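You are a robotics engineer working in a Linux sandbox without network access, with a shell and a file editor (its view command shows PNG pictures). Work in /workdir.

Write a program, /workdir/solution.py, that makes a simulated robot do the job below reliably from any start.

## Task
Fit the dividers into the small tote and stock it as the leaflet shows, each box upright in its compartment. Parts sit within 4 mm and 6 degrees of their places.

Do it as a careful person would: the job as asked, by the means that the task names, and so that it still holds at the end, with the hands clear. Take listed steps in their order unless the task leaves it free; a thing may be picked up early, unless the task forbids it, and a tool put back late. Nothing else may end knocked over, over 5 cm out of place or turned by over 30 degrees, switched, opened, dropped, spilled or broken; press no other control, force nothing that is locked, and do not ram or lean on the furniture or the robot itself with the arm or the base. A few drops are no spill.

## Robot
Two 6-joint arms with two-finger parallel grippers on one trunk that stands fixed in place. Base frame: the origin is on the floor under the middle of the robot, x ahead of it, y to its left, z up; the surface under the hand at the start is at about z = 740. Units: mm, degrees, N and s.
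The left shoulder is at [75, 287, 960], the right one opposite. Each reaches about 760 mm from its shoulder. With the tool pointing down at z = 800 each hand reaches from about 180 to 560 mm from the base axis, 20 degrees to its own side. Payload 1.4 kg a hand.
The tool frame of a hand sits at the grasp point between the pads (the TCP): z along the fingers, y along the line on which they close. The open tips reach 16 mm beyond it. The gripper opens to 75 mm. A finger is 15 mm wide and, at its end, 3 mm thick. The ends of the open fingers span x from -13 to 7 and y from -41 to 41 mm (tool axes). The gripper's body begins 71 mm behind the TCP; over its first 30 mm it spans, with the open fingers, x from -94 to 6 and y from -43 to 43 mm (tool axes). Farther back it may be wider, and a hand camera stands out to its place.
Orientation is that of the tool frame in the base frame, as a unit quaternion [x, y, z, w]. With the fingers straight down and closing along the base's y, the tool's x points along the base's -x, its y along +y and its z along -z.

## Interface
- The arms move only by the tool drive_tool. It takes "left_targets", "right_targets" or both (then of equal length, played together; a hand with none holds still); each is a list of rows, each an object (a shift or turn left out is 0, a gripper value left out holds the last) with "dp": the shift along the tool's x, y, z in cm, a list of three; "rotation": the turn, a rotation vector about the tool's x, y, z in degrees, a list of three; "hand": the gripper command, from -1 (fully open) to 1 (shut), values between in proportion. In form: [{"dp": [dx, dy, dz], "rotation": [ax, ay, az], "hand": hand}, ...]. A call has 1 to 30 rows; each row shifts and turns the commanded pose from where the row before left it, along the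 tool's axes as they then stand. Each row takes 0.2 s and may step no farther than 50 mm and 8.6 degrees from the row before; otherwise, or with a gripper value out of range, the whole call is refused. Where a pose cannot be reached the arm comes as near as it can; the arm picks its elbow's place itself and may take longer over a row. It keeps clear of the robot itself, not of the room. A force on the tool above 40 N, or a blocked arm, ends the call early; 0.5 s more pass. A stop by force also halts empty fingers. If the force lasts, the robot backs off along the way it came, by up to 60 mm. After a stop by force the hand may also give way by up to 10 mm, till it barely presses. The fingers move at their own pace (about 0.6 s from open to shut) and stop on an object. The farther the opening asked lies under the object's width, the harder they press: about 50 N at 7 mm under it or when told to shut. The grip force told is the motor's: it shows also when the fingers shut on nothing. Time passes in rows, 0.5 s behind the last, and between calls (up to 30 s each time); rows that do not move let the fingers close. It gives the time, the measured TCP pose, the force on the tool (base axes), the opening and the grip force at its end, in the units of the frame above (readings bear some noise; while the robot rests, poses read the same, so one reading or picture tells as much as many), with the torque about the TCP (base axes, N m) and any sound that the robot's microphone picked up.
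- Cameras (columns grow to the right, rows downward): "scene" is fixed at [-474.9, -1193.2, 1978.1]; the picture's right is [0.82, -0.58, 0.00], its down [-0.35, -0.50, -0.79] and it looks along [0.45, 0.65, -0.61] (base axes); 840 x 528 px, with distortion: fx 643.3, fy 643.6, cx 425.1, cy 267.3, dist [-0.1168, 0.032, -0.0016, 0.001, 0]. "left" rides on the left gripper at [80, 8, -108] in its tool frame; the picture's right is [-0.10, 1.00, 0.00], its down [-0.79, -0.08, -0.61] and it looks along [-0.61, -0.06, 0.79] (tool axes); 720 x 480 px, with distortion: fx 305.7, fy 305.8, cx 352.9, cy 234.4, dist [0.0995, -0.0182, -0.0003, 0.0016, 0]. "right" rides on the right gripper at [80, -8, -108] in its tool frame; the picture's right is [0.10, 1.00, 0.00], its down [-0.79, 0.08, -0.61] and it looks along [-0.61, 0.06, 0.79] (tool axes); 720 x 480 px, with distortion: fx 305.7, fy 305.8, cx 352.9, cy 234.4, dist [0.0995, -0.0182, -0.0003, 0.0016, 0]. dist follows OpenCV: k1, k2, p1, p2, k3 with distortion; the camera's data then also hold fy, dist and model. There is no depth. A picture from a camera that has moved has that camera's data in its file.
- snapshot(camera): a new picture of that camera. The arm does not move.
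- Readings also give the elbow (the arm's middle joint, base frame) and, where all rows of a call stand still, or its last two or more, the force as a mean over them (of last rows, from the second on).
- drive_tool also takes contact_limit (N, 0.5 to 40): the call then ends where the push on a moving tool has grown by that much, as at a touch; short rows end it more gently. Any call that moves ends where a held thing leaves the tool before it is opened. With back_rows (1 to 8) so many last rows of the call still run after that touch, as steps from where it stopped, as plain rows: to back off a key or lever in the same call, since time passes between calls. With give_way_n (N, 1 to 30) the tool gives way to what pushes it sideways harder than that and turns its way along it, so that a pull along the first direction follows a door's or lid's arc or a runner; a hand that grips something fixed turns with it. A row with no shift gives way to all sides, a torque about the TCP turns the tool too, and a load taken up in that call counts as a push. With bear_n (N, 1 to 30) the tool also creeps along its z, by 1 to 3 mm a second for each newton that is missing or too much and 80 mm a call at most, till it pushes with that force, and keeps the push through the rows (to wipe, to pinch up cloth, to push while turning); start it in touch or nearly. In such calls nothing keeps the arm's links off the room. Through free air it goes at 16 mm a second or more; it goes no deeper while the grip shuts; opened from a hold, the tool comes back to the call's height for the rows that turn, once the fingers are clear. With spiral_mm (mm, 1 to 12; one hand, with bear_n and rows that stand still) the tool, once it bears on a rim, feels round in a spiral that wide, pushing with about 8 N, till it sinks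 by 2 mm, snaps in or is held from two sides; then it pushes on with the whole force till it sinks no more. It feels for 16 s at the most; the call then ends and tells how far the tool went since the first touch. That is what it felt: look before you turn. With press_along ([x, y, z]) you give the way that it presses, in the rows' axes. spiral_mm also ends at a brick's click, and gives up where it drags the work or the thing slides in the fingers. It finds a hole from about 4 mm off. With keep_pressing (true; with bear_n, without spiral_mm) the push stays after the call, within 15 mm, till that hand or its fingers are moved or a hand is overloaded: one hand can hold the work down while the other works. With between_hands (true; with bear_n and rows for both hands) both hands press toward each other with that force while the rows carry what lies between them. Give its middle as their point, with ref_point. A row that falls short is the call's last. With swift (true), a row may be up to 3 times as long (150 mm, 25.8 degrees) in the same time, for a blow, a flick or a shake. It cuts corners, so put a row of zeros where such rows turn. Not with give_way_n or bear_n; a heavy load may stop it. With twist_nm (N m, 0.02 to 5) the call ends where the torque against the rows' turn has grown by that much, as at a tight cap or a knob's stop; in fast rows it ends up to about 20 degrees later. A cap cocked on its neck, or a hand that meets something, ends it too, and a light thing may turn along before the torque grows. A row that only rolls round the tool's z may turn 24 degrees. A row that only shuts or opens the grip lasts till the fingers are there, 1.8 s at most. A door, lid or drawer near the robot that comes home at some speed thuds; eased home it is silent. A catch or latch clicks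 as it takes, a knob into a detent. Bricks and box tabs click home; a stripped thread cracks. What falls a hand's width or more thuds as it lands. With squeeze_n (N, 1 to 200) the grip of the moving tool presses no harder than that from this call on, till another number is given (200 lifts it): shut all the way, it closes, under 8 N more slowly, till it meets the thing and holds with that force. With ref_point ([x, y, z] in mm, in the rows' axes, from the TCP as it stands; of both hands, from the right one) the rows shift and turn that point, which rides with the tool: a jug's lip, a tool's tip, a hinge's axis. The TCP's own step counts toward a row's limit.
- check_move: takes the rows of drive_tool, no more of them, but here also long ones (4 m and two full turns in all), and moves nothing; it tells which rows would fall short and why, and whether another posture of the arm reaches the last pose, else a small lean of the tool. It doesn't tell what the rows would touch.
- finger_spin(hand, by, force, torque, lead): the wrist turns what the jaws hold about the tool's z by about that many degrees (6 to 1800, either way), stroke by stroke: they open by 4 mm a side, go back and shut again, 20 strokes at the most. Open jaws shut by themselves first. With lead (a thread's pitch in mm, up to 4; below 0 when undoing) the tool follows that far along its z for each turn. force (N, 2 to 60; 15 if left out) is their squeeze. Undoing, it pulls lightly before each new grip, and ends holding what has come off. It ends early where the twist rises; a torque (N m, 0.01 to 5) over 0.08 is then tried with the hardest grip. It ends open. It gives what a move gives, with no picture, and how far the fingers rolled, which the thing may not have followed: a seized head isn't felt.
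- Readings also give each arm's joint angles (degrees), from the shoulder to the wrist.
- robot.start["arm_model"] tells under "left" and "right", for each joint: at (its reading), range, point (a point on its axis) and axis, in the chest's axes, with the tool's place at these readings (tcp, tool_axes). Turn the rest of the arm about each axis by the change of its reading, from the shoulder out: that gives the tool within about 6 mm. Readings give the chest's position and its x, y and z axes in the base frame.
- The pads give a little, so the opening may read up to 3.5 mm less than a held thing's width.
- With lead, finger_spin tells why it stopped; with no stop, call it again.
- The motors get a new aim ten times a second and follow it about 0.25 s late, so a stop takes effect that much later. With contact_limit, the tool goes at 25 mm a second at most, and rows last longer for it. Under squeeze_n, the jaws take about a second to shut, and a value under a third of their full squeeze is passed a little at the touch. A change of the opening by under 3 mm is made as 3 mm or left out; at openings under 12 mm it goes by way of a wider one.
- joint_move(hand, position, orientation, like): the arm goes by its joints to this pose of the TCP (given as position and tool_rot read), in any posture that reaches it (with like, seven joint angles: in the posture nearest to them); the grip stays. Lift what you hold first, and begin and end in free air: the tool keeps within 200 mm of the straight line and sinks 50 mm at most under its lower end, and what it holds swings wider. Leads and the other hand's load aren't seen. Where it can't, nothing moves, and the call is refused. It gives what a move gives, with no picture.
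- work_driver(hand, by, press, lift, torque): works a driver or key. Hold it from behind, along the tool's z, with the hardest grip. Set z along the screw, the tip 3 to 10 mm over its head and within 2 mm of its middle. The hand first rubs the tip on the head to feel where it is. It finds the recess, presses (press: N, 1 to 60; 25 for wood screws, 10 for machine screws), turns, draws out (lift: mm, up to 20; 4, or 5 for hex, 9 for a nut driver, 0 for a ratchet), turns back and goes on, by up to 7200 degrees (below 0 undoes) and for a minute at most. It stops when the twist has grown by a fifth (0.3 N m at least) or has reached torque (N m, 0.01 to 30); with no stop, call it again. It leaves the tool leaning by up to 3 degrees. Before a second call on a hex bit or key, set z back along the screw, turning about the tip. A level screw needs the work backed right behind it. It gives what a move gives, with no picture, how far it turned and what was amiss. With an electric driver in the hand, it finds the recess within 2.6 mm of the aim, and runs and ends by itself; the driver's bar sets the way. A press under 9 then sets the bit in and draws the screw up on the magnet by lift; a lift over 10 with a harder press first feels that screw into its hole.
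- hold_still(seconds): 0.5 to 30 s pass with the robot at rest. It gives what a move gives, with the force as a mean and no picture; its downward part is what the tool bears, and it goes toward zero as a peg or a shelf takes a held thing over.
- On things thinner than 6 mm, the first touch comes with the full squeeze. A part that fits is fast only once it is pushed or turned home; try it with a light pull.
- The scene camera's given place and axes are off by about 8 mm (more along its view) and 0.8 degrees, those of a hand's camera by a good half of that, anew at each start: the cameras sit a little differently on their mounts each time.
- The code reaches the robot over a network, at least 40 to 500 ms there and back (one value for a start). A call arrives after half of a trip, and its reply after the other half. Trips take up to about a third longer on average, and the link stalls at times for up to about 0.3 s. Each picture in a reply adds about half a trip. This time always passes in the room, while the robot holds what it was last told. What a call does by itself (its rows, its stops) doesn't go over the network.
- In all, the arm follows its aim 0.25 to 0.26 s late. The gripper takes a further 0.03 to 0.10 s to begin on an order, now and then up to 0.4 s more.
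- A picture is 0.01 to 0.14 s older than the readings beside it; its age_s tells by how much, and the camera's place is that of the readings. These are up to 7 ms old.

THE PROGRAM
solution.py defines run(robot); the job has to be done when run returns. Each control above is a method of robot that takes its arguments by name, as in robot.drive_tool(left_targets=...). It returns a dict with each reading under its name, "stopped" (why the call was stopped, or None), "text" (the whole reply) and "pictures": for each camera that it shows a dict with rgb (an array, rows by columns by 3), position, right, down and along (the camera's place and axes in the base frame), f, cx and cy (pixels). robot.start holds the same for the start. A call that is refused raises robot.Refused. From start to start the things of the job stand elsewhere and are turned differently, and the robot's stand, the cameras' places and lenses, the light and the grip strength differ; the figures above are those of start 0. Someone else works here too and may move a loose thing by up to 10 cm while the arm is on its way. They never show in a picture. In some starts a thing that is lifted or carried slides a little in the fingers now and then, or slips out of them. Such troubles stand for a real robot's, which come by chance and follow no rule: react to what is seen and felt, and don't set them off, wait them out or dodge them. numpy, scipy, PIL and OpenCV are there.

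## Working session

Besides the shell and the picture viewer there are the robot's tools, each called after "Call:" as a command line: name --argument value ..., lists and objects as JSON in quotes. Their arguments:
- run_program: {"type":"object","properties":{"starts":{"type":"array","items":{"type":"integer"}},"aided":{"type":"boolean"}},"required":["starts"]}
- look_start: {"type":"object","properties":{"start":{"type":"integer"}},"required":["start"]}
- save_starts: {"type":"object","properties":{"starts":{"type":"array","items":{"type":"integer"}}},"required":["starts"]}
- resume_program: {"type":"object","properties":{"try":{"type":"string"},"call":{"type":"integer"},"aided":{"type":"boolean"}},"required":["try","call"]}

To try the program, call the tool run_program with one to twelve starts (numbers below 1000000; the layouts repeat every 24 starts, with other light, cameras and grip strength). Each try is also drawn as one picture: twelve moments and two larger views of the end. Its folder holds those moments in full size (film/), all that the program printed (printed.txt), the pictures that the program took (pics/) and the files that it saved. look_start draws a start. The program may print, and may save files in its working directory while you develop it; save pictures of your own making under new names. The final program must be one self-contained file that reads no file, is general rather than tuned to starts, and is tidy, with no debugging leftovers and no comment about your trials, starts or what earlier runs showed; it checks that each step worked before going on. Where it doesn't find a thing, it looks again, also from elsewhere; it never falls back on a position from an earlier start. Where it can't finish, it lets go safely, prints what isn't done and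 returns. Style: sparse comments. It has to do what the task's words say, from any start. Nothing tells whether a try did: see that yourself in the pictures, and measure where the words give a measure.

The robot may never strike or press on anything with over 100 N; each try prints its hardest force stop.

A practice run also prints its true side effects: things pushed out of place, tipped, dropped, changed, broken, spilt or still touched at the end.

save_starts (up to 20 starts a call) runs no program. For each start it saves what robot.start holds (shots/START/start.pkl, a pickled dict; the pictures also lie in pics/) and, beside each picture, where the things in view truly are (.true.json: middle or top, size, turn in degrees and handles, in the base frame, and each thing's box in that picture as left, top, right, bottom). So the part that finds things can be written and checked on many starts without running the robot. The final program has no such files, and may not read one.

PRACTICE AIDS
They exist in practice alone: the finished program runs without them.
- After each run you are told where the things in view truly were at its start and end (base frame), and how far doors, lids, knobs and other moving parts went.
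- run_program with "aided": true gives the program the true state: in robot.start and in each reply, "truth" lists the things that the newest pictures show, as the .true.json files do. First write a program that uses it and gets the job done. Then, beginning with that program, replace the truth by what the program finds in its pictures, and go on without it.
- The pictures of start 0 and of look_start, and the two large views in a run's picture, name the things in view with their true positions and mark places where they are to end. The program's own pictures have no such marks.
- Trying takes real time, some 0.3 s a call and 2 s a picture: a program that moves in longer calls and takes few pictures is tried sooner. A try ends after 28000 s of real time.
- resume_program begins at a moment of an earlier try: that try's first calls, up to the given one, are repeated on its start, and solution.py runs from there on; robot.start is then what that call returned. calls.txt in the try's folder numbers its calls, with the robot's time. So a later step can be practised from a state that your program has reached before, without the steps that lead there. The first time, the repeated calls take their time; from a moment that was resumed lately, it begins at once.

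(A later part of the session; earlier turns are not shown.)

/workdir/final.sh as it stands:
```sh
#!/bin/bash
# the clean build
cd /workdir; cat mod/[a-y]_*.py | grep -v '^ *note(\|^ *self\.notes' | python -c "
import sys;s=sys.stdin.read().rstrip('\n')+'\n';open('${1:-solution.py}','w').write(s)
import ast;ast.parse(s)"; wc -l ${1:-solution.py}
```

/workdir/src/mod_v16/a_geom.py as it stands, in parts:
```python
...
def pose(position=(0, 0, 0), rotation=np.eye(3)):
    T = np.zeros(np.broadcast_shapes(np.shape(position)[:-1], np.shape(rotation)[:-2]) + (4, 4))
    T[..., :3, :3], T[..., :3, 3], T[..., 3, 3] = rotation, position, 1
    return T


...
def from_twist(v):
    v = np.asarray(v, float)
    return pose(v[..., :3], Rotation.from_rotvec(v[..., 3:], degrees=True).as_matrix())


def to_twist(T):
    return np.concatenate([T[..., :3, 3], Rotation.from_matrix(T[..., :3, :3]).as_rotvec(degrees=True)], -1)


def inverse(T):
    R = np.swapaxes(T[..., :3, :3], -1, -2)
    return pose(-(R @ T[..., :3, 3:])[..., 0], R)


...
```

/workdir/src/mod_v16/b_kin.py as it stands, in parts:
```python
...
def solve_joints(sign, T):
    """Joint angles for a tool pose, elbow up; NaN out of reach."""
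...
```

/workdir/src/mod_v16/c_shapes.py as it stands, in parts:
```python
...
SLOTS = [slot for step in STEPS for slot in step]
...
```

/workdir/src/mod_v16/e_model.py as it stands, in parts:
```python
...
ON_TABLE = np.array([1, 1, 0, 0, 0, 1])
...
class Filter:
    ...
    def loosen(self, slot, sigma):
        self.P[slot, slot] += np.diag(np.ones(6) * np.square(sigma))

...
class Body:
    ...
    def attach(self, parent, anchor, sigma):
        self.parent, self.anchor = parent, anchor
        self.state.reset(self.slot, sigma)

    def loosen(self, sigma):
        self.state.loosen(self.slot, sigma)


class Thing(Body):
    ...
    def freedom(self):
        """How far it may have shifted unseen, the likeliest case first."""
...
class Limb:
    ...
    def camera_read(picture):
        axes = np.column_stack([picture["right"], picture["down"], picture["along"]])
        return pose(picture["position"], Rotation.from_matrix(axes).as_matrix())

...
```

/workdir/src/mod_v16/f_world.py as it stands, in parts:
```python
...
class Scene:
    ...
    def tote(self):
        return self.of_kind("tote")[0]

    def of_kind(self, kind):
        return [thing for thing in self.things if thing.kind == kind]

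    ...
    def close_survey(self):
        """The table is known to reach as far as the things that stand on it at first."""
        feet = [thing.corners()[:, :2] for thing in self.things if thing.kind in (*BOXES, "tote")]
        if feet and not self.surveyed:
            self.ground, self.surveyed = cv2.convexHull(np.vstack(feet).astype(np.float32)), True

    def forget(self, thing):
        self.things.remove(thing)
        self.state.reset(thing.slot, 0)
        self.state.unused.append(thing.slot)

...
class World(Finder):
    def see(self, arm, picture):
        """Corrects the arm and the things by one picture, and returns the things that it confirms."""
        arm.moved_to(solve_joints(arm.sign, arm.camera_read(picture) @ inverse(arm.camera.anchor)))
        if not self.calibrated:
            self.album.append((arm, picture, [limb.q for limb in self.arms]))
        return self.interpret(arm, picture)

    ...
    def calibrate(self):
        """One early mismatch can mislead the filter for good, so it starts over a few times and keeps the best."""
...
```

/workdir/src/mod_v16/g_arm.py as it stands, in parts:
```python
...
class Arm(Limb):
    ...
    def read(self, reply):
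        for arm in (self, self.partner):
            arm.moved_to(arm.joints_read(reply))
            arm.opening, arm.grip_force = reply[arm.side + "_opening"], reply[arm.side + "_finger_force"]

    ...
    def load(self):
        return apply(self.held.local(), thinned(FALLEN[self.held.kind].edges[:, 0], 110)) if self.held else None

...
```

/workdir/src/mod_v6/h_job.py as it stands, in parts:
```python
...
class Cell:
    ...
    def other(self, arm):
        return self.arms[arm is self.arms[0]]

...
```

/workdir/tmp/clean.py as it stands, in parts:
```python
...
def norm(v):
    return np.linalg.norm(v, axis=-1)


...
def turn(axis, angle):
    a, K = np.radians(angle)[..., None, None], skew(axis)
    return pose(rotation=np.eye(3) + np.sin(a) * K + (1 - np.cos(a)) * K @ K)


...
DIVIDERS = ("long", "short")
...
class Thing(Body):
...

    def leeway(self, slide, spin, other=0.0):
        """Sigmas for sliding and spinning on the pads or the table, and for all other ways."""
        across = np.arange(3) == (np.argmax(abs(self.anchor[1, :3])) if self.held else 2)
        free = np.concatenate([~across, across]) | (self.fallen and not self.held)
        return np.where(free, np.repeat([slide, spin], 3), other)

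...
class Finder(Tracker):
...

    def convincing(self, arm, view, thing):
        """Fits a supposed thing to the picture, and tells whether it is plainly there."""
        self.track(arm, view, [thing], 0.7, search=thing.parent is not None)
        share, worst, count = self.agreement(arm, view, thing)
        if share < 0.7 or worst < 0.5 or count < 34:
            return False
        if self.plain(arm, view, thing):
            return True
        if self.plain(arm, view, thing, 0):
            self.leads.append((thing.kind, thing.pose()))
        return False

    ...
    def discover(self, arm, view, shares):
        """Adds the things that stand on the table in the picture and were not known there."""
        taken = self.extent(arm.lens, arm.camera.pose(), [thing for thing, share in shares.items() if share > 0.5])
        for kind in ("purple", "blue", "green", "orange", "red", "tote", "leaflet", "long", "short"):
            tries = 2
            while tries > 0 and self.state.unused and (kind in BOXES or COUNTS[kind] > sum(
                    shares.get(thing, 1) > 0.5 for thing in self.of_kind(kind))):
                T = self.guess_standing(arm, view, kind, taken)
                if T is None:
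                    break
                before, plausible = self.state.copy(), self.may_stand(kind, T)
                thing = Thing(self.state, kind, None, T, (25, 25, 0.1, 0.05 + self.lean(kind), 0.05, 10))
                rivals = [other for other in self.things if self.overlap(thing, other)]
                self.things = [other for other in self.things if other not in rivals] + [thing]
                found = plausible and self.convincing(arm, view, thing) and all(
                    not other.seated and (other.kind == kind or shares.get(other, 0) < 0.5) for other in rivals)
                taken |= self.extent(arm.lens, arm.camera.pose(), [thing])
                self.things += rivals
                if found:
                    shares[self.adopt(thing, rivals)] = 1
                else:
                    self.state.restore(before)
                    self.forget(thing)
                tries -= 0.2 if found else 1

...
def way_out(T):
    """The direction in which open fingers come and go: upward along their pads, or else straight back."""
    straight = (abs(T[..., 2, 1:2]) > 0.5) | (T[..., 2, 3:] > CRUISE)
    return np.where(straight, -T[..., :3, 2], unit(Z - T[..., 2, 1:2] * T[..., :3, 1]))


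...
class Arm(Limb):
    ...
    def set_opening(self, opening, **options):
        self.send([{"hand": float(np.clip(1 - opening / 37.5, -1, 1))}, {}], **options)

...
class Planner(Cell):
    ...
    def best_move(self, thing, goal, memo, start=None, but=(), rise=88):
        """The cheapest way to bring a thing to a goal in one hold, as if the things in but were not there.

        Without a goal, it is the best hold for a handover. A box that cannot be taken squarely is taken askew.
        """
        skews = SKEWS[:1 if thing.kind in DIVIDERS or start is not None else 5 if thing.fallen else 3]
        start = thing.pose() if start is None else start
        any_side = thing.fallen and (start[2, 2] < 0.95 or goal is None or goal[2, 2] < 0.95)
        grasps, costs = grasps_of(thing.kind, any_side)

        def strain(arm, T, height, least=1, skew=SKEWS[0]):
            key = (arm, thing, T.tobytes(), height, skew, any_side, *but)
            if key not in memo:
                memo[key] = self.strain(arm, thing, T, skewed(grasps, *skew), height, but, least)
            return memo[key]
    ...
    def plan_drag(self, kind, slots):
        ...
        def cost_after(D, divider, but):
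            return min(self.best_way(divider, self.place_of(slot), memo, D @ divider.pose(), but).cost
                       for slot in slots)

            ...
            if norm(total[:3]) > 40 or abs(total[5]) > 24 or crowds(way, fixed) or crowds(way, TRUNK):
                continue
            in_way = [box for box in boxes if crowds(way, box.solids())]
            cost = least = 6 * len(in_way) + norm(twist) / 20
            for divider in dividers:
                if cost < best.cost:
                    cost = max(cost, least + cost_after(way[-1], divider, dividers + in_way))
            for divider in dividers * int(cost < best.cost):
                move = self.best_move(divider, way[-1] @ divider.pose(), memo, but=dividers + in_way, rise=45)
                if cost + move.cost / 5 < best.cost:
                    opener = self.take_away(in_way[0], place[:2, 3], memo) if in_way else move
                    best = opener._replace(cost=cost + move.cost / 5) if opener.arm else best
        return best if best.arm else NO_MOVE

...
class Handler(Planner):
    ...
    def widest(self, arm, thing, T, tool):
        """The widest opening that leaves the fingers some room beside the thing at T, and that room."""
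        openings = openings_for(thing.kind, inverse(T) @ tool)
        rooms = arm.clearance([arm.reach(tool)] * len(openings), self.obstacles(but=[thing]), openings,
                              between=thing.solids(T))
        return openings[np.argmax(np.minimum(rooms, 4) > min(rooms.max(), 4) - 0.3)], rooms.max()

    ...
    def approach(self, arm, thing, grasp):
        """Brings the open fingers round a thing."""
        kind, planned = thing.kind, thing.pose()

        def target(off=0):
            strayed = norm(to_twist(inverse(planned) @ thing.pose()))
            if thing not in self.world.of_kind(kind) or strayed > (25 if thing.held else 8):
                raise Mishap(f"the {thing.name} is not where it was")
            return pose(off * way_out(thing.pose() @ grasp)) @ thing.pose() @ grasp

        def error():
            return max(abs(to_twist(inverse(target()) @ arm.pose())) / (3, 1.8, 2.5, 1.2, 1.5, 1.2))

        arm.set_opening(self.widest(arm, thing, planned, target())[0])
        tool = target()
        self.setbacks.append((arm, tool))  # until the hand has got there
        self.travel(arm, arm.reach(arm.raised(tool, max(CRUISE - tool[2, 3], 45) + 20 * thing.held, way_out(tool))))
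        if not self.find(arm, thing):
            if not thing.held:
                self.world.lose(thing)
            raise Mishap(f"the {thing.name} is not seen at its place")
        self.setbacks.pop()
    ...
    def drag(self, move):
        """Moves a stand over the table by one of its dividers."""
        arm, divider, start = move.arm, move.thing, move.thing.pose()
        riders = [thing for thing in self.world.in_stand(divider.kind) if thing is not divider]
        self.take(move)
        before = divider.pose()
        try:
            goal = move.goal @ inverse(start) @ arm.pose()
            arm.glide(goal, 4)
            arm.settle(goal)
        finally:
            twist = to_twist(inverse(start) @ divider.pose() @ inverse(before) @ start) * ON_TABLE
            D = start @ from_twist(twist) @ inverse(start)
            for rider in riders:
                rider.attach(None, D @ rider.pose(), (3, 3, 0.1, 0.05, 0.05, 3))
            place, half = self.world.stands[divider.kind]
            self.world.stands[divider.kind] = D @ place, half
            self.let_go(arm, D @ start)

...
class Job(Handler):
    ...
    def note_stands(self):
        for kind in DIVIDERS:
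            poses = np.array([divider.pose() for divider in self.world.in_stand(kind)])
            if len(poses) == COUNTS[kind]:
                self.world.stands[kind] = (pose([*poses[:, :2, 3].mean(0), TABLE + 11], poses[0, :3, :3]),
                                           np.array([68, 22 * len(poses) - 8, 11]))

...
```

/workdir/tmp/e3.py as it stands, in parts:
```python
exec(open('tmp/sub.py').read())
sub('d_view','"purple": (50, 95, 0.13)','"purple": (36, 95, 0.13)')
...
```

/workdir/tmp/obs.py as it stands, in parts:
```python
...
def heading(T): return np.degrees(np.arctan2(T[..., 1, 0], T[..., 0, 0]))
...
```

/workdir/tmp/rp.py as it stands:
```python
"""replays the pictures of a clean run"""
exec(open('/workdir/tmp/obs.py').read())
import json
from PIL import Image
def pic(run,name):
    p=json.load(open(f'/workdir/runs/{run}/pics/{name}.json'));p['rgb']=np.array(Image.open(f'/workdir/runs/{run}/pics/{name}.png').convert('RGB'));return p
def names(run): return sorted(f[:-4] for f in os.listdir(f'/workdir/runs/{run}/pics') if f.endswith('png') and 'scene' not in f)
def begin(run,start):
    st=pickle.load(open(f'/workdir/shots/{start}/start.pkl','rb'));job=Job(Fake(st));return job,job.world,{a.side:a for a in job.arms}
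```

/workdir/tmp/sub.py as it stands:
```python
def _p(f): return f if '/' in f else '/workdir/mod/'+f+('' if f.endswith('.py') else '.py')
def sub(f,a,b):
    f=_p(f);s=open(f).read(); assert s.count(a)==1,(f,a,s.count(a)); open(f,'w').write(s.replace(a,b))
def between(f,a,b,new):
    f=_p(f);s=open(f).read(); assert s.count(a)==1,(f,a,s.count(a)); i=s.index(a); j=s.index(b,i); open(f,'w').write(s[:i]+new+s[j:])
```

```bash
cd /workdir; cat > tmp/rp1.py <<'EOF'
exec(open('/workdir/tmp/rp.py').read())
np.set_printoptions(precision=1,suppress=True,linewidth=200)
run='039_start252'
job,w,A=begin(run,252)
ns=names(run)
n=0
for nm in ns:
    k=int(nm[:3]);arm=A[nm[4:]]
    if k>33: break
    w.notes=[];sh=w.see(arm,pic(run,nm));n+=1
    if n==10: w.calibrate()
for t in w.things: print(t.kind,t.pose()[:3,3],heading(t.pose()).round(1))
w.close_survey()
pickle.dump(job,open('tmp/cache/rp252.pkl','wb'))
EOF
python tmp/rp1.py; cat > tmp/rp2.py <<'EOF'
exec(open('/workdir/tmp/rp.py').read())
np.set_printoptions(precision=1,suppress=True,linewidth=200)
run='039_start252'
job=pickle.load(open('tmp/cache/rp252.pkl','rb'));w=job.world;A={a.side:a for a in job.arms}
for t in w.of_kind('long'): w.forget(t)
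for k in (0,1):
    t=Thing(w.state,'long',w.tote,SLOTS[k][1],0);t.loosen(t.freedom()[0]);w.things.append(t)
w.tote.loosen((3,3,0,0,0,1))
arm=A['left'];arm.opening=27
def near(): return min(w.of_kind('short'),key=lambda t:abs((inverse(arm.pose())@t.pose())[1,3]))
for nm in '153 160 162 165 174 177 179 183 185 187 190'.split():
    p=pic(run,nm+'_left')
    if nm=='174':
        T0=arm.pose();T1=arm.pose(solve_joints(arm.sign, arm.camera_read(p) @ inverse(arm.camera.anchor)))
        d=near();tw=to_twist(inverse(d.pose())@T1@inverse(T0)@d.pose())*ON_TABLE;D=d.pose()@from_twist(tw)@inverse(d.pose());print('drag',tw)
        for t in w.of_kind('short'): t.attach(None,D@t.pose(),(3,3,.1,.05,.05,3))
    if nm=='190': arm.opening=2;pickle.dump(job,open('tmp/cache/rp252b.pkl','wb'))
    w.notes=[];sh=w.see(arm,p)
    print(nm,'tool',arm.pose()[:3,3],'y axis tilt',np.degrees(arm.pose()[2,1]).round(1),'q',arm.q)
    for t in w.of_kind('short'): print('    ',t.pose()[:3,3],heading(t.pose()).round(1),'lean',np.degrees(t.pose()[2,1]).round(1),round(float(sh.get(t,-1)),2),'in tool',(inverse(arm.pose())@t.pose())[:3,3])
    for n in w.notes:
        if n[0] in('review',): print('       ',*n)
EOF
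python tmp/rp2.py
```

```text
purple [ 680.7 -390.5  783. ] 91.6
orange [ 563.6 -326.   784. ] -3.2
orange [ 413.3 -323.1  784. ] -11.2
long [ 314.7 -120.5  776. ] 91.7
long [ 270.6 -121.8  776. ] 91.7
red [435.2 148.4 786. ] 16.8
short [538.  198.3 776. ] 78.9
purple [ 287.9 -473.9  783. ] 24.6
blue [ 379.7 -461.3  788. ] 38.0
green [ 278.2 -354.8  782. ] 78.0
red [ 325.3 -564.1  786. ] -63.1
short [581.3 189.9 776. ] 78.8
short [624.5 181.4 776. ] 78.9
green [ 543.  -558.8  782. ] -79.4
blue [334.7 110.4 788. ] -39.2
leaflet [690.2 -93.2 868. ] 3.3
tote [522.9 -98.7 774.9] 8.3
pink [ 586.8 -469.7  787. ] 77.8
153 tool [293.3   2.6 981.7] y axis tilt 9.3 q [ 77.3  20.3 100.1  55.9 138.8 -76.9]
     [538.2 198.3 776. ] 78.8 lean -0.0 0.82 in tool [  47.1 -119.   352.5]
     [581.5 190.  776. ] 78.8 lean -0.0 0.82 in tool [ 67.6 -95.  383.3]
     [624.7 181.3 776. ] 78.8 lean -0.0 0.77 in tool [ 88.  -70.8 414. ]
160 tool [546.9 192.8 880.8] y axis tilt -2.5 q [ 7.6 54.1 49.7 70.7 89.3 83.7]
     [538.  198.2 776. ] 78.8 lean -0.0 1.0 in tool [ -2.4  14.2 104.4]
     [581.3 189.9 776. ] 78.8 lean -0.0 0.74 in tool [ -3.1 -29.8 106.3]
     [624.4 181.3 776. ] 78.8 lean -0.0 0.91 in tool [ -3.5 -73.7 108.1]
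        review red 0.14 0.0 35 0.92 0.8 [ 1.6  2.7  0.   0.   0.  -0.4] True True
162 tool [528.8 201.  820.3] y axis tilt 2.0 q [ 6.8 54.9 59.5 62.3 88.5 83.8]
     [537.9 198.2 776. ] 78.8 lean -0.0 0.97 in tool [  0.6 -11.   43.9]
     [581.2 189.9 776. ] 78.8 lean -0.0 0.8 in tool [  0.8 -55.1  42.4]
     [624.5 181.3 776. ] 78.8 lean -0.0 0.84 in tool [  1.2 -99.2  40.8]
165 tool [538.9 199.5 800.5] y axis tilt -0.2 q [ 7.  56.6 60.9 56.9 89.  83.8]
     [537.8 198.3 776. ] 78.8 lean -0.0 0.98 in tool [ 1.5  0.9 24.4]
     [581.2 189.9 776. ] 78.8 lean -0.0 0.76 in tool [  1.5 -43.3  24.6]
     [624.6 181.3 776. ] 78.8 lean -0.0 0.88 in tool [  1.7 -87.5  24.7]
drag [-23.   42.8   0.    0.   -0.   19. ]
174 tool [489.3 184.5 865. ] y axis tilt 1.9 q [  9.7  39.9  75.5  61.2  89.1 105.5]
     [507.9 184.7 776. ] 98.7 lean -6.0 1.0 in tool [  3.8 -21.3  88.4]
     [548. 192. 776.] 98.6 lean -0.0 0.83 in tool [  2.6 -62.   87. ]
     [591.7 196.8 776. ] 98.6 lean -0.0 0.94 in tool [   4.5 -106.    85.5]
        review short 0.88 0.23 101 0.89 0.31 [-3.2 -0.   0.   0.   0.   0. ] False False
        review short 0.88 0.23 101 0.88 0.23 [-0.3 -0.   0.   0.   0.  -0. ] False False
        review short 0.88 0.23 101 1.0 1.0 [ 0. -3. -0. -6.  0.  0.] True True
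177 tool [497.2 220.9 877. ] y axis tilt -6.8 q [-8.3 36.9 94.4 37.  49.5 87.4]
     [507.8 183.8 776. ] 98.6 lean -6.1 1.0 in tool [-34.5   7.  102.2]
     [547.7 191.8 776. ] 98.4 lean -0.0 0.87 in tool [-39.2 -33.4 104.7]
     [591.6 196.3 776. ] 98.5 lean -0.0 0.96 in tool [-40.9 -77.2 110. ]
179 tool [497.8 224.  825.8] y axis tilt -5.6 q [-8.7 43.6 96.2 29.7 49.  87.2]
     [507.8 183.6 776. ] 98.6 lean -6.1 0.69 in tool [-0.2  1.2 64.9]
     [547.8 191.8 776. ] 98.4 lean -0.0 0.95 in tool [ -4.2 -39.4  66.7]
     [591.7 196.2 776. ] 98.5 lean -0.1 0.93 in tool [ -5.2 -83.3  71.5]
183 tool [500.3 222.5 799.4] y axis tilt -5.9 q [-8.5 47.5 96.3 25.4 49.1 87.2]
     [508.5 183.9 776. ] 98.6 lean -7.9 1.0 in tool [15.2  0.1 43.2]
     [547.7 191.8 776. ] 98.5 lean -0.0 0.93 in tool [ 11.1 -39.6  45.2]
     [591.7 196.3 776. ] 98.5 lean -0.1 0.92 in tool [  9.9 -83.5  50.1]
        review short 0.56 0.0 102 0.56 0.0 [-0. -0. -0. -0. -0. -0.] False False
        review short 0.56 0.0 102 0.56 0.0 [-0. -0. -0. -0. -0. -0.] False False
        review short 0.56 0.0 102 1.0 1.0 [ 0.2 -0.8 -0.  -1.8  0.   0. ] True True
185 tool [500.1 221.5 799.9] y axis tilt -7.4 q [-8.4 46.8 97.9 22.9 49.  87.3]
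     [509.3 184.5 776. ] 98.6 lean -9.5 1.0 in tool [13.7 -0.4 42.9]
     [547.7 191.8 776. ] 98.5 lean -0.0 0.94 in tool [  9.3 -39.1  45.8]
     [591.7 196.3 776. ] 98.5 lean -0.1 0.9 in tool [  7.4 -83.   51.6]
        review short 0.63 0.0 102 0.63 0.0 [ 0. -0. -0. -0.  0.  0.] False False
        review short 0.63 0.0 102 0.63 0.0 [ 0. -0. -0. -0.  0.  0.] False False
        review short 0.63 0.0 102 1.0 1.0 [ 0.1 -0.8 -0.  -1.6  0.  -0. ] True True
187 tool [500.3 219.9 799.7] y axis tilt -9.0 q [-8.3 46.  99.6 20.1 49.  87.7]
     [510.2 184.1 776.1] 98.6 lean -11.2 1.0 in tool [12.9 -0.6 42. ]
     [547.6 191.8 776. ] 98.5 lean -0.0 0.93 in tool [  7.5 -38.3  45.5]
     [591.6 196.3 776. ] 98.5 lean -0.1 0.91 in tool [  4.7 -81.9  52.2]
        review short 0.59 0.64 101 0.59 0.64 [-0. -0. -0. -0.  0. -0.] False False
        review short 0.59 0.64 101 0.59 0.64 [-0. -0. -0. -0.  0. -0.] False False
        review short 0.59 0.64 101 1.0 1.0 [ 0.1 -0.8 -0.  -1.7  0.   0. ] True True
190 tool [487.4 222.7 884. ] y axis tilt -3.8 q [-8.1 34.8 94.1 41.6 51.5 88.1]
     [547.6 191.8 776. ] 98.5 lean -0.0 0.1 in tool [-35.7 -47.5 112.8]
     [591.6 196.3 776. ] 98.5 lean -0.1 0.11 in tool [-35.6 -91.6 116.5]
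     [510.2 184.2 776.1] 98.6 lean -11.2 0.46 in tool [-32.7  -9.4 111.8]
        review short 0.46 0.45 77 0.46 0.45 [ 0. -0. -0. -0.  0.  0.] False False
        review short 0.46 0.45 77 0.46 0.45 [ 0. -0. -0. -0.  0.  0.] False False
        review short 0.46 0.45 77 0.99 1.0 [2.5 7.1 0.  4.9 0.  0.1] True False
        review short 0.1 0.08 102 0.1 0.08 [-0. -0. -0. -0. -0.  0.] False False
        review short 0.1 0.08 102 0.1 0.08 [-0. -0. -0. -0. -0.  0.] False False
        review short 0.1 0.08 102 0.1 0.08 [-0. -0. -0. -0. -0.  0.] False False
        review short 0.11 0.11 140 0.11 0.11 [-0. -0. -0. -0. -0.  0.] False False
        review short 0.11 0.11 140 0.11 0.11 [-0. -0. -0. -0. -0.  0.] False False
        review short 0.11 0.11 140 0.81 0.82 [ -6.1  -3.9   0.  -25.8  -0.   -0.7] False False
        review leaflet 0.35 0.0 37 0.35 0.0 [-0.  0.  0.  0. -0.  0.] False False
        review leaflet 0.35 0.0 37 0.8 0.57 [ 39.6 -12.3   0.    0.    0.    0.4] True False
```

```bash
cd /workdir; cat > tmp/e.py <<'EOF'
exec(open('tmp/sub.py').read())
sub('e_model','''    def leeway(self, slide, spin, other=0.0):''','''    def stance(self):
        """The pose to grip it in. A divider that leans in its stand is righted, or it would jam there."""
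        T = self.pose()
        in_stand = self.kind in DIVIDERS and not (self.parent or self.fallen)
        return T @ turn(X, -np.degrees(np.arcsin(T[2, 1]))) if in_stand else T

    def leeway(self, slide, spin, other=0.0):''')
sub('i_plan','start = thing.pose() if start is None else start','start = thing.stance() if start is None else start')
sub('i_plan','memo, D @ divider.pose(), but)','memo, D @ divider.stance(), but)')
sub('i_plan','way[-1] @ divider.pose(), memo,','way[-1] @ divider.stance(), memo,')
sub('j_do','kind, planned = thing.kind, thing.pose()','kind, planned = thing.kind, thing.stance()')
sub('j_do','strayed = norm(to_twist(inverse(planned) @ thing.pose()))','strayed = norm(to_twist(inverse(planned) @ thing.stance()))')
sub('j_do','return pose(off * way_out(thing.pose() @ grasp)) @ thing.pose() @ grasp','return pose(off * way_out(thing.stance() @ grasp)) @ thing.stance() @ grasp')
sub('j_do','arm.set_opening(self.widest(arm, thing, planned, target())[0])','arm.set_opening(self.widest(arm, thing, thing.pose(), target())[0])')
sub('j_do','arm, divider, start = move.arm, move.thing, move.thing.pose()','arm, divider, start = move.arm, move.thing, move.thing.stance()')
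sub('j_do','poses = np.array([divider.pose() for divider in self.world.in_stand(kind)])','poses = np.array([divider.stance() for divider in self.world.in_stand(kind)])')
sub('f_world','''                found = plausible and self.convincing(arm, view, thing) and all(
                    not other.seated and (other.kind == kind or shares.get(other, 0) < 0.5) for other in rivals)
''','''                found = plausible and self.convincing(arm, view, thing) and all(
                    self.gives_way(other, kind, shares.get(other, 0)) for other in rivals)
''')
sub('f_world','''    def convincing(self, arm, view, thing):''','''    def gives_way(self, thing, kind, share):
        """Whether a known thing, seen that well, may be given up for a new find of this kind."""
        return not thing.seated and (thing.kind == kind or share < 0.5 and not (thing.kind == "tote" and self.surveyed))

    def convincing(self, arm, view, thing):''')
EOF
python tmp/e.py; sed -i 's/    for n in w.notes:/    print("    stance",[np.degrees(t.stance()[2,:2]).round(2) for t in w.of_kind("short")])\n    for n in []:/' tmp/rp2.py; python tmp/rp2.py | tail -16; ./final.sh tmp/clean.py; python tmp/unused.py tmp/clean.py; awk 'length>120' tmp/clean.py
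```

```text
    stance [array([ 0., -0.]), array([ 0., -0.]), array([ 0., -0.])]
185 tool [500.1 221.5 799.9] y axis tilt -7.4 q [-8.4 46.8 97.9 22.9 49.  87.3]
     [509.3 184.5 776. ] 98.6 lean -9.5 1.0 in tool [13.7 -0.4 42.9]
     [547.7 191.8 776. ] 98.5 lean -0.0 0.94 in tool [  9.3 -39.1  45.8]
     [591.7 196.3 776. ] 98.5 lean -0.1 0.9 in tool [  7.4 -83.   51.6]
    stance [array([-0., -0.]), array([ 0., -0.]), array([ 0., -0.])]
187 tool [500.3 219.9 799.7] y axis tilt -9.0 q [-8.3 46.  99.6 20.1 49.  87.7]
     [510.2 184.1 776.1] 98.6 lean -11.2 1.0 in tool [12.9 -0.6 42. ]
     [547.6 191.8 776. ] 98.5 lean -0.0 0.93 in tool [  7.5 -38.3  45.5]
     [591.6 196.3 776. ] 98.5 lean -0.1 0.91 in tool [  4.7 -81.9  52.2]
    stance [array([-0., -0.]), array([ 0., -0.]), array([ 0., -0.])]
190 tool [487.4 222.7 884. ] y axis tilt -3.8 q [-8.1 34.8 94.1 41.6 51.5 88.1]
     [547.6 191.8 776. ] 98.5 lean -0.0 0.1 in tool [-35.7 -47.5 112.8]
     [591.6 196.3 776. ] 98.5 lean -0.1 0.11 in tool [-35.6 -91.6 116.5]
     [510.2 184.2 776.1] 98.6 lean -11.2 0.46 in tool [-32.7  -9.4 111.8]
    stance [array([ 0., -0.]), array([ 0., -0.]), array([-0., -0.])]
2406 tmp/clean.py
unused def run
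attrs never read set()
globals used once ['run']
```

```bash
cd /workdir; ./final.sh; python tmp/unused.py solution.py; cp -r mod src/mod_v17; cp solution.py src/final_v17.py; md5sum solution.py; python tmp/dr.py 1 12 | tail -3
```

```text
2406 solution.py
unused def run
attrs never read set()
globals used once ['run']
f0dc812ad376c4f7abd888e6db116d4f  solution.py
12 long [0.3, 0.3] 100.0 no drag
12 0 short [9.6, inf, inf] 100.0 -> [4.5, 4.5, 9.1] 100.0 [-32.5 -18.7] 20.1 9
```

Call:
run_program --starts '[263,264,265,266,271,273,276,277]'

```text
start 263: the program ran to its end; ended at 2221 s after 741 calls; force stops 0; side effects: none; picture: runs/041_start263/film.png
truly, at the start (base frame, mm): small tote middle [399.0, 20.0, 775.0], turned 95.0 degrees; long divider middle [184.0, 31.0, 776.0], turned -86.0 degrees; long divider middle [228.0, 34.0, 776.0], turned -86.0 degrees; short divider middle [397.0, 299.0, 776.0], turned -56.0 degrees; short divider middle [434.0, 323.0, 776.0], turned -56.0 degrees; short divider middle [471.0, 348.0, 776.0], turned -56.0 degrees; candle bulb box middle [484.0, -375.0, 788.0], turned -76.0 degrees; candle bulb box middle [201.0, 251.0, 788.0], turned -48.0 degrees; gauze box middle [278.0, -385.0, 787.0], turned -96.0 degrees; loose tea box middle [386.0, -208.0, 786.0], turned -1.0 degrees; hand cream box middle [209.0, -291.0, 784.0], turned -22.0 degrees; ear plug box middle [514.0, -293.0, 783.0], turned 74.0 degrees; loose tea box middle [255.0, 427.0, 786.0], turned -54.0 degrees; hand cream box middle [403.0, -479.0, 784.0], turned 50.0 degrees; ear plug box middle [572.0, -447.0, 783.0], turned -55.0 degrees; small battery box middle [593.0, -295.0, 782.0], turned -91.0 degrees
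truly, at the end (base frame, mm): small tote middle [399.0, 19.0, 775.0], turned 95.0 degrees; long divider middle [366.0, 15.0, 774.0], turned -85.0 degrees; long divider middle [432.0, 21.0, 774.0], turned -85.0 degrees; short divider middle [392.0, 92.0, 774.0], turned 5.0 degrees; short divider middle [406.0, -55.0, 774.0], turned 5.0 degrees; short divider middle [399.0, 18.0, 774.0], turned 5.0 degrees; candle bulb box middle [461.0, 62.0, 792.0], turned -84.0 degrees; candle bulb box middle [453.0, 137.0, 792.0], turned 96.0 degrees; gauze box middle [468.0, -11.0, 791.0], turned 6.0 degrees; loose tea box middle [475.0, -85.0, 790.0], turned -174.0 degrees; hand cream box middle [324.0, 124.0, 788.0], turned -85.0 degrees; ear plug box middle [396.0, 56.0, 787.0], turned 6.0 degrees; loose tea box middle [410.0, -91.0, 790.0], turned 5.0 degrees; hand cream box middle [390.0, 130.0, 788.0], turned 96.0 degrees; ear plug box middle [331.0, 49.0, 787.0], turned 5.0 degrees; small battery box middle [343.0, -98.0, 786.0], turned -85.0 degrees
The tote is divided and stocked.

start 264: the program ran to its end; ended at 2005 s after 701 calls; force stops 0; side effects: none; picture: runs/041_start264/film.png
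truly, at the start (base frame, mm): small tote middle [454.0, -41.0, 775.0], turned 90.0 degrees; long divider middle [186.0, -32.0, 776.0], turned -91.0 degrees; long divider middle [230.0, -33.0, 776.0], turned -91.0 degrees; short divider middle [358.0, 251.0, 776.0], turned -82.0 degrees; short divider middle [401.0, 257.0, 776.0], turned -82.0 degrees; short divider middle [445.0, 263.0, 776.0], turned -82.0 degrees; candle bulb box middle [204.0, -234.0, 788.0], turned 155.0 degrees; candle bulb box middle [629.0, 240.0, 788.0], turned 171.0 degrees; gauze box middle [285.0, -278.0, 787.0], turned -3.0 degrees; loose tea box middle [294.0, -73.0, 786.0], turned -171.0 degrees; hand cream box middle [430.0, -327.0, 784.0], turned 92.0 degrees; ear plug box middle [549.0, -481.0, 783.0], turned 164.0 degrees; loose tea box middle [272.0, 449.0, 786.0], turned -160.0 degrees; hand cream box middle [389.0, -258.0, 784.0], turned -94.0 degrees; ear plug box middle [348.0, -418.0, 783.0], turned 125.0 degrees; small battery box middle [602.0, -359.0, 782.0], turned -41.0 degrees
truly, at the end (base frame, mm): small tote middle [454.0, -40.0, 775.0], turned 90.0 degrees; long divider middle [486.0, -41.0, 774.0], turned 90.0 degrees; long divider middle [420.0, -41.0, 774.0], turned -90.0 degrees; short divider middle [453.0, -115.0, 774.0], turned 0.0 degrees; short divider middle [454.0, -41.0, 774.0], turned 0.0 degrees; short divider middle [453.0, 33.0, 774.0], turned 0.0 degrees; candle bulb box middle [519.0, -3.0, 792.0], turned 0.0 degrees; candle bulb box middle [518.0, 71.0, 792.0], turned 180.0 degrees; gauze box middle [520.0, -78.0, 791.0], turned 0.0 degrees; loose tea box middle [517.0, -152.0, 790.0], turned 180.0 degrees; hand cream box middle [388.0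, 72.0, 788.0], turned 90.0 degrees; ear plug box middle [454.0, -4.0, 787.0], turned 179.0 degrees; loose tea box middle [453.0, -151.0, 790.0], turned 90.0 degrees; hand cream box middle [454.0, 70.0, 788.0], turned 180.0 degrees; ear plug box middle [388.0, -2.0, 787.0], turned 180.0 degrees; small battery box middle [387.0, -76.0, 786.0], turned 0.0 degrees
The tote is divided and stocked.

start 265: the program ran to its end; ended at 2477 s after 838 calls; force stops 0; side effects: none; picture: runs/041_start265/film.png
truly, at the start (base frame, mm): small tote middle [533.0, 65.0, 775.0], turned -87.0 degrees; long divider middle [316.0, -25.0, 776.0], turned -93.0 degrees; long divider middle [360.0, -28.0, 776.0], turned -93.0 degrees; short divider middle [503.0, 396.0, 776.0], turned -89.0 degrees; short divider middle [547.0, 396.0, 776.0], turned -89.0 degrees; short divider middle [591.0, 397.0, 776.0], turned -89.0 degrees; candle bulb box middle [471.0, -272.0, 788.0], turned 108.0 degrees; candle bulb box middle [396.0, 317.0, 788.0], turned -174.0 degrees; gauze box middle [596.0, -209.0, 787.0], turned -127.0 degrees; loose tea box middle [358.0, -236.0, 786.0], turned 114.0 degrees; hand cream box middle [588.0, -348.0, 784.0], turned 13.0 degrees; ear plug box middle [481.0, -374.0, 783.0], turned 109.0 degrees; loose tea box middle [283.0, 203.0, 786.0], turned -74.0 degrees; hand cream box middle [475.0, -185.0, 784.0], turned 49.0 degrees; ear plug box middle [385.0, -336.0, 783.0], turned 174.0 degrees; small battery box middle [739.0, -371.0, 782.0], turned -97.0 degrees
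truly, at the end (base frame, mm): small tote middle [535.0, 64.0, 775.0], turned -87.0 degrees; long divider middle [502.0, 62.0, 774.0], turned -87.0 degrees; long divider middle [568.0, 65.0, 774.0], turned -87.0 degrees; short divider middle [535.0, 64.0, 774.0], turned -177.0 degrees; short divider middle [531.0, 137.0, 774.0], turned -177.0 degrees; short divider middle [539.0, -10.0, 774.0], turned -177.0 degrees; candle bulb box middle [599.0, 105.0, 792.0], turned -87.0 degrees; candle bulb box middle [595.0, 178.0, 792.0], turned 93.0 degrees; gauze box middle [603.0, 32.0, 791.0], turned -87.0 degrees; loose tea box middle [540.0, -46.0, 790.0], turned -177.0 degrees; hand cream box middle [529.0, 176.0, 788.0], turned -87.0 degrees; ear plug box middle [532.0, 101.0, 787.0], turned -177.0 degrees; loose tea box middle [606.0, -43.0, 790.0], turned -177.0 degrees; hand cream box middle [463.0, 172.0, 788.0], turned 3.0 degrees; ear plug box middle [466.0, 99.0, 787.0], turned -176.0 degrees; small battery box middle [470.0, 24.0, 786.0], turned -87.0 degrees
the long divider is not where it was
the orange box is not seen at its place
The tote is divided and stocked.

start 266: the program ran to its end; ended at 1158 s after 350 calls; force stops 0; side effects: none; picture: runs/041_start266/film.png
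truly, at the start (base frame, mm): small tote middle [528.0, 96.0, 775.0], turned -95.0 degrees; long divider middle [298.0, 194.0, 776.0], turned -108.0 degrees; long divider middle [340.0, 180.0, 776.0], turned -108.0 degrees; short divider middle [488.0, 389.0, 776.0], turned -77.0 degrees; short divider middle [531.0, 399.0, 776.0], turned -77.0 degrees; short divider middle [573.0, 409.0, 776.0], turned -77.0 degrees; candle bulb box middle [471.0, -211.0, 788.0], turned -179.0 degrees; candle bulb box middle [378.0, 392.0, 788.0], turned 147.0 degrees; gauze box middle [696.0, -220.0, 787.0], turned 68.0 degrees; loose tea box middle [285.0, -128.0, 786.0], turned 155.0 degrees; hand cream box middle [590.0, -158.0, 784.0], turned -11.0 degrees; ear plug box middle [302.0, -242.0, 783.0], turned 121.0 degrees; loose tea box middle [394.0, 529.0, 786.0], turned -85.0 degrees; hand cream box middle [581.0, -363.0, 784.0], turned 54.0 degrees; ear plug box middle [308.0, -344.0, 783.0], turned 135.0 degrees; small battery box middle [391.0, -296.0, 782.0], turned 7.0 degrees
truly, at the end (base frame, mm): small tote middle [529.0, 96.0, 775.0], turned -95.0 degrees; long divider middle [562.0, 93.0, 774.0], turned -95.0 degrees; long divider middle [497.0, 98.0, 774.0], turned -95.0 degrees; short divider middle [477.0, 387.0, 776.0], turned -68.0 degrees; short divider middle [519.0, 399.0, 776.0], turned -68.0 degrees; short divider middle [535.0, -7.0, 808.0], turned -6.0 degrees; candle bulb box middle [471.0, -211.0, 788.0], turned -179.0 degrees; candle bulb box middle [378.0, 392.0, 788.0], turned 147.0 degrees; gauze box middle [696.0, -220.0, 787.0], turned 68.0 degrees; loose tea box middle [285.0, -128.0, 786.0], turned 155.0 degrees; hand cream box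 middle [590.0, -158.0, 784.0], turned -11.0 degrees; ear plug box middle [302.0, -242.0, 783.0], turned 121.0 degrees; loose tea box middle [394.0, 529.0, 786.0], turned -85.0 degrees; hand cream box middle [581.0, -363.0, 784.0], turned 54.0 degrees; ear plug box middle [308.0, -344.0, 783.0], turned 135.0 degrees; small battery box middle [391.0, -296.0, 782.0], turned 7.0 degrees
the long divider is not where it was
the short divider does not go into its slots
no way is found to hand the short divider over
no way is found to hand the short divider over
no way is found to hand the short divider over
no way is found to hand the short divider over
no way is found to hand the short divider over
no way is found to hand the short divider over
no way is found to hand the short divider over
no way is found to hand the short divider over
no way is found to hand the short divider over
Not in place: short divider, short divider, short divider, blue box, blue box, pink box, red box, orange box, purple box, red box, orange box, purple box, green box, green box

start 271: the program ran to its end; ended at 1690 s after 633 calls; force stops 0; side effects: none; picture: runs/041_start271/film.png
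truly, at the start (base frame, mm): small tote middle [447.0, -132.0, 775.0], turned -92.0 degrees; long divider middle [238.0, -187.0, 776.0], turned -77.0 degrees; long divider middle [281.0, -177.0, 776.0], turned -77.0 degrees; short divider middle [468.0, 174.0, 776.0], turned -107.0 degrees; short divider middle [510.0, 161.0, 776.0], turned -107.0 degrees; short divider middle [552.0, 148.0, 776.0], turned -107.0 degrees; candle bulb box middle [339.0, -633.0, 788.0], turned 45.0 degrees; candle bulb box middle [260.0, 277.0, 788.0], turned -162.0 degrees; gauze box middle [405.0, -340.0, 787.0], turned -69.0 degrees; loose tea box middle [242.0, -429.0, 786.0], turned 35.0 degrees; hand cream box middle [697.0, -537.0, 784.0], turned 7.0 degrees; ear plug box middle [473.0, -535.0, 783.0], turned -95.0 degrees; loose tea box middle [355.0, 197.0, 786.0], turned -76.0 degrees; hand cream box middle [698.0, -456.0, 784.0], turned -103.0 degrees; ear plug box middle [514.0, -349.0, 783.0], turned 96.0 degrees; small battery box middle [392.0, -443.0, 782.0], turned 117.0 degrees
truly, at the end (base frame, mm): small tote middle [447.0, -131.0, 775.0], turned -92.0 degrees; long divider middle [414.0, -131.0, 774.0], turned 88.0 degrees; long divider middle [480.0, -134.0, 774.0], turned -92.0 degrees; short divider middle [444.0, -206.0, 774.0], turned 178.0 degrees; short divider middle [451.0, -58.0, 774.0], turned -3.0 degrees; short divider middle [447.0, -132.0, 774.0], turned -2.0 degrees; candle bulb box middle [514.0, -97.0, 792.0], turned 88.0 degrees; candle bulb box middle [517.0, -22.0, 792.0], turned -92.0 degrees; gauze box middle [510.0, -171.0, 791.0], turned -2.0 degrees; loose tea box middle [507.0, -246.0, 790.0], turned 87.0 degrees; hand cream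 box middle [451.0, -20.0, 788.0], turned -2.0 degrees; ear plug box middle [448.0, -95.0, 787.0], turned -93.0 degrees; loose tea box middle [441.0, -242.0, 790.0], turned -92.0 degrees; hand cream box middle [386.0, -18.0, 788.0], turned -93.0 degrees; ear plug box middle [384.0, -91.0, 787.0], turned -2.0 degrees; small battery box middle [380.0, -166.0, 786.0], turned 177.0 degrees
The tote is divided and stocked.

start 273: the program ran to its end; ended at 1848 s after 670 calls; force stops 0; side effects: none; picture: runs/041_start273/film.png
truly, at the start (base frame, mm): small tote middle [496.0, -121.0, 775.0], turned -89.0 degrees; long divider middle [300.0, -51.0, 776.0], turned -89.0 degrees; long divider middle [344.0, -50.0, 776.0], turned -89.0 degrees; short divider middle [527.0, 206.0, 776.0], turned -82.0 degrees; short divider middle [571.0, 212.0, 776.0], turned -82.0 degrees; short divider middle [614.0, 218.0, 776.0], turned -82.0 degrees; candle bulb box middle [473.0, -489.0, 788.0], turned -141.0 degrees; candle bulb box middle [437.0, 221.0, 788.0], turned -126.0 degrees; gauze box middle [376.0, -369.0, 787.0], turned 31.0 degrees; loose tea box middle [638.0, -601.0, 786.0], turned 95.0 degrees; hand cream box middle [510.0, -575.0, 784.0], turned -10.0 degrees; ear plug box middle [597.0, -373.0, 783.0], turned 108.0 degrees; loose tea box middle [292.0, 238.0, 786.0], turned -149.0 degrees; hand cream box middle [285.0, -347.0, 784.0], turned -55.0 degrees; ear plug box middle [683.0, -529.0, 783.0], turned -95.0 degrees; small battery box middle [496.0, -362.0, 782.0], turned -84.0 degrees
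truly, at the end (base frame, mm): small tote middle [497.0, -120.0, 775.0], turned -89.0 degrees; long divider middle [530.0, -121.0, 774.0], turned 91.0 degrees; long divider middle [464.0, -122.0, 774.0], turned 91.0 degrees; short divider middle [497.0, -121.0, 774.0], turned 1.0 degrees; short divider middle [496.0, -47.0, 774.0], turned 1.0 degrees; short divider middle [498.0, -195.0, 774.0], turned -179.0 degrees; candle bulb box middle [562.0, -81.0, 792.0], turned -89.0 degrees; candle bulb box middle [562.0, -8.0, 792.0], turned -89.0 degrees; gauze box middle [564.0, -156.0, 791.0], turned 91.0 degrees; loose tea box middle [498.0, -233.0, 790.0], turned 91.0 degrees; hand cream box middle [494.0, -9.0, 788.0], turned -89.0 degrees; ear plug box middle [497.0, -83.0, 787.0], turned 91.0 degrees; loose tea box middle [563.0, -231.0, 790.0], turned 91.0 degrees; hand cream box middle [429.0, -10.0, 788.0], turned 1.0 degrees; ear plug box middle [430.0, -85.0, 787.0], turned -89.0 degrees; small battery box middle [433.0, -160.0, 786.0], turned 1.0 degrees
The tote is divided and stocked.

start 276: the program ran to its end; ended at 2281 s after 838 calls; force stops 0; side effects: none; picture: runs/041_start276/film.png
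truly, at the start (base frame, mm): small tote middle [535.0, -99.0, 775.0], turned -82.0 degrees; long divider middle [283.0, -121.0, 776.0], turned -89.0 degrees; long divider middle [327.0, -120.0, 776.0], turned -89.0 degrees; short divider middle [552.0, 197.0, 776.0], turned -101.0 degrees; short divider middle [595.0, 188.0, 776.0], turned -101.0 degrees; short divider middle [638.0, 179.0, 776.0], turned -101.0 degrees; candle bulb box middle [391.0, -461.0, 788.0], turned 127.0 degrees; candle bulb box middle [348.0, 110.0, 788.0], turned -130.0 degrees; gauze box middle [596.0, -469.0, 787.0], turned -102.0 degrees; loose tea box middle [336.0, -563.0, 786.0], turned 27.0 degrees; hand cream box middle [575.0, -327.0, 784.0], turned 87.0 degrees; ear plug box middle [691.0, -391.0, 783.0], turned -179.0 degrees; loose tea box middle [449.0, 148.0, 786.0], turned -164.0 degrees; hand cream box middle [425.0, -323.0, 784.0], turned -102.0 degrees; ear plug box middle [299.0, -473.0, 783.0], turned -156.0 degrees; small battery box middle [553.0, -559.0, 782.0], turned 100.0 degrees
truly, at the end (base frame, mm): small tote middle [537.0, -100.0, 775.0], turned -82.0 degrees; long divider middle [570.0, -96.0, 774.0], turned -83.0 degrees; long divider middle [505.0, -104.0, 774.0], turned 97.0 degrees; short divider middle [547.0, -174.0, 774.0], turned -172.0 degrees; short divider middle [528.0, -26.0, 774.0], turned 7.0 degrees; short divider middle [537.0, -100.0, 774.0], turned 8.0 degrees; candle bulb box middle [598.0, -53.0, 792.0], turned 98.0 degrees; candle bulb box middle [588.0, 20.0, 792.0], turned -82.0 degrees; gauze box middle [607.0, -128.0, 791.0], turned -83.0 degrees; loose tea box middle [615.0, -203.0, 790.0], turned 8.0 degrees; hand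 cream box middle [458.0, 2.0, 788.0], turned 97.0 degrees; ear plug box middle [468.0, -71.0, 787.0], turned -172.0 degrees; loose tea box middle [552.0, -210.0, 790.0], turned -173.0 degrees; hand cream box middle [522.0, 10.0, 788.0], turned -173.0 degrees; ear plug box middle [532.0, -64.0, 787.0], turned -172.0 degrees; small battery box middle [486.0, -219.0, 786.0], turned 97.0 degrees
the long divider does not go into its slots
The tote is divided and stocked.

start 277: the program ran to its end; ended at 2210 s after 764 calls; force stops 0; side effects: none; picture: runs/041_start277/film.png
truly, at the start (base frame, mm): small tote middle [550.0, -47.0, 775.0], turned -90.0 degrees; long divider middle [336.0, -67.0, 776.0], turned -101.0 degrees; long divider middle [379.0, -76.0, 776.0], turned -101.0 degrees; short divider middle [566.0, 290.0, 776.0], turned -116.0 degrees; short divider middle [606.0, 270.0, 776.0], turned -116.0 degrees; short divider middle [645.0, 251.0, 776.0], turned -116.0 degrees; candle bulb box middle [650.0, -350.0, 788.0], turned 160.0 degrees; candle bulb box middle [404.0, 178.0, 788.0], turned -92.0 degrees; gauze box middle [648.0, -257.0, 787.0], turned 55.0 degrees; loose tea box middle [459.0, -258.0, 786.0], turned 98.0 degrees; hand cream box middle [520.0, -412.0, 784.0], turned -76.0 degrees; ear plug box middle [528.0, -574.0, 783.0], turned 90.0 degrees; loose tea box middle [427.0, 269.0, 786.0], turned 72.0 degrees; hand cream box middle [395.0, -354.0, 784.0], turned 49.0 degrees; ear plug box middle [360.0, -582.0, 783.0], turned 16.0 degrees; small battery box middle [361.0, -463.0, 782.0], turned 120.0 degrees
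truly, at the end (base frame, mm): small tote middle [554.0, -46.0, 775.0], turned -89.0 degrees; long divider middle [522.0, -47.0, 774.0], turned 91.0 degrees; long divider middle [588.0, -46.0, 774.0], turned -89.0 degrees; short divider middle [554.0, 27.0, 774.0], turned -179.0 degrees; short divider middle [556.0, -121.0, 774.0], turned -179.0 degrees; short divider middle [555.0, -47.0, 774.0], turned -179.0 degrees; candle bulb box middle [619.0, -9.0, 792.0], turned -179.0 degrees; candle bulb box middle [619.0, 67.0, 792.0], turned -89.0 degrees; gauze box middle [620.0, -82.0, 791.0], turned 1.0 degrees; loose tea box middle [621.0, -157.0, 790.0], turned 91.0 degrees; hand cream box middle [553.0, 65.0, 788.0], turned 1.0 degrees; ear plug box middle [489.0, -9.0, 787.0], turned 91.0 degrees; loose tea box middle [556.0, -158.0, 790.0], turned 91.0 degrees; hand cream box middle [486.0, 64.0, 788.0], turned 1.0 degrees; ear plug box middle [554.0, -8.0, 787.0], turned 1.0 degrees; small battery box middle [490.0, -159.0, 786.0], turned 91.0 degrees
the red box is not seen at its place
The tote is divided and stocked.
```

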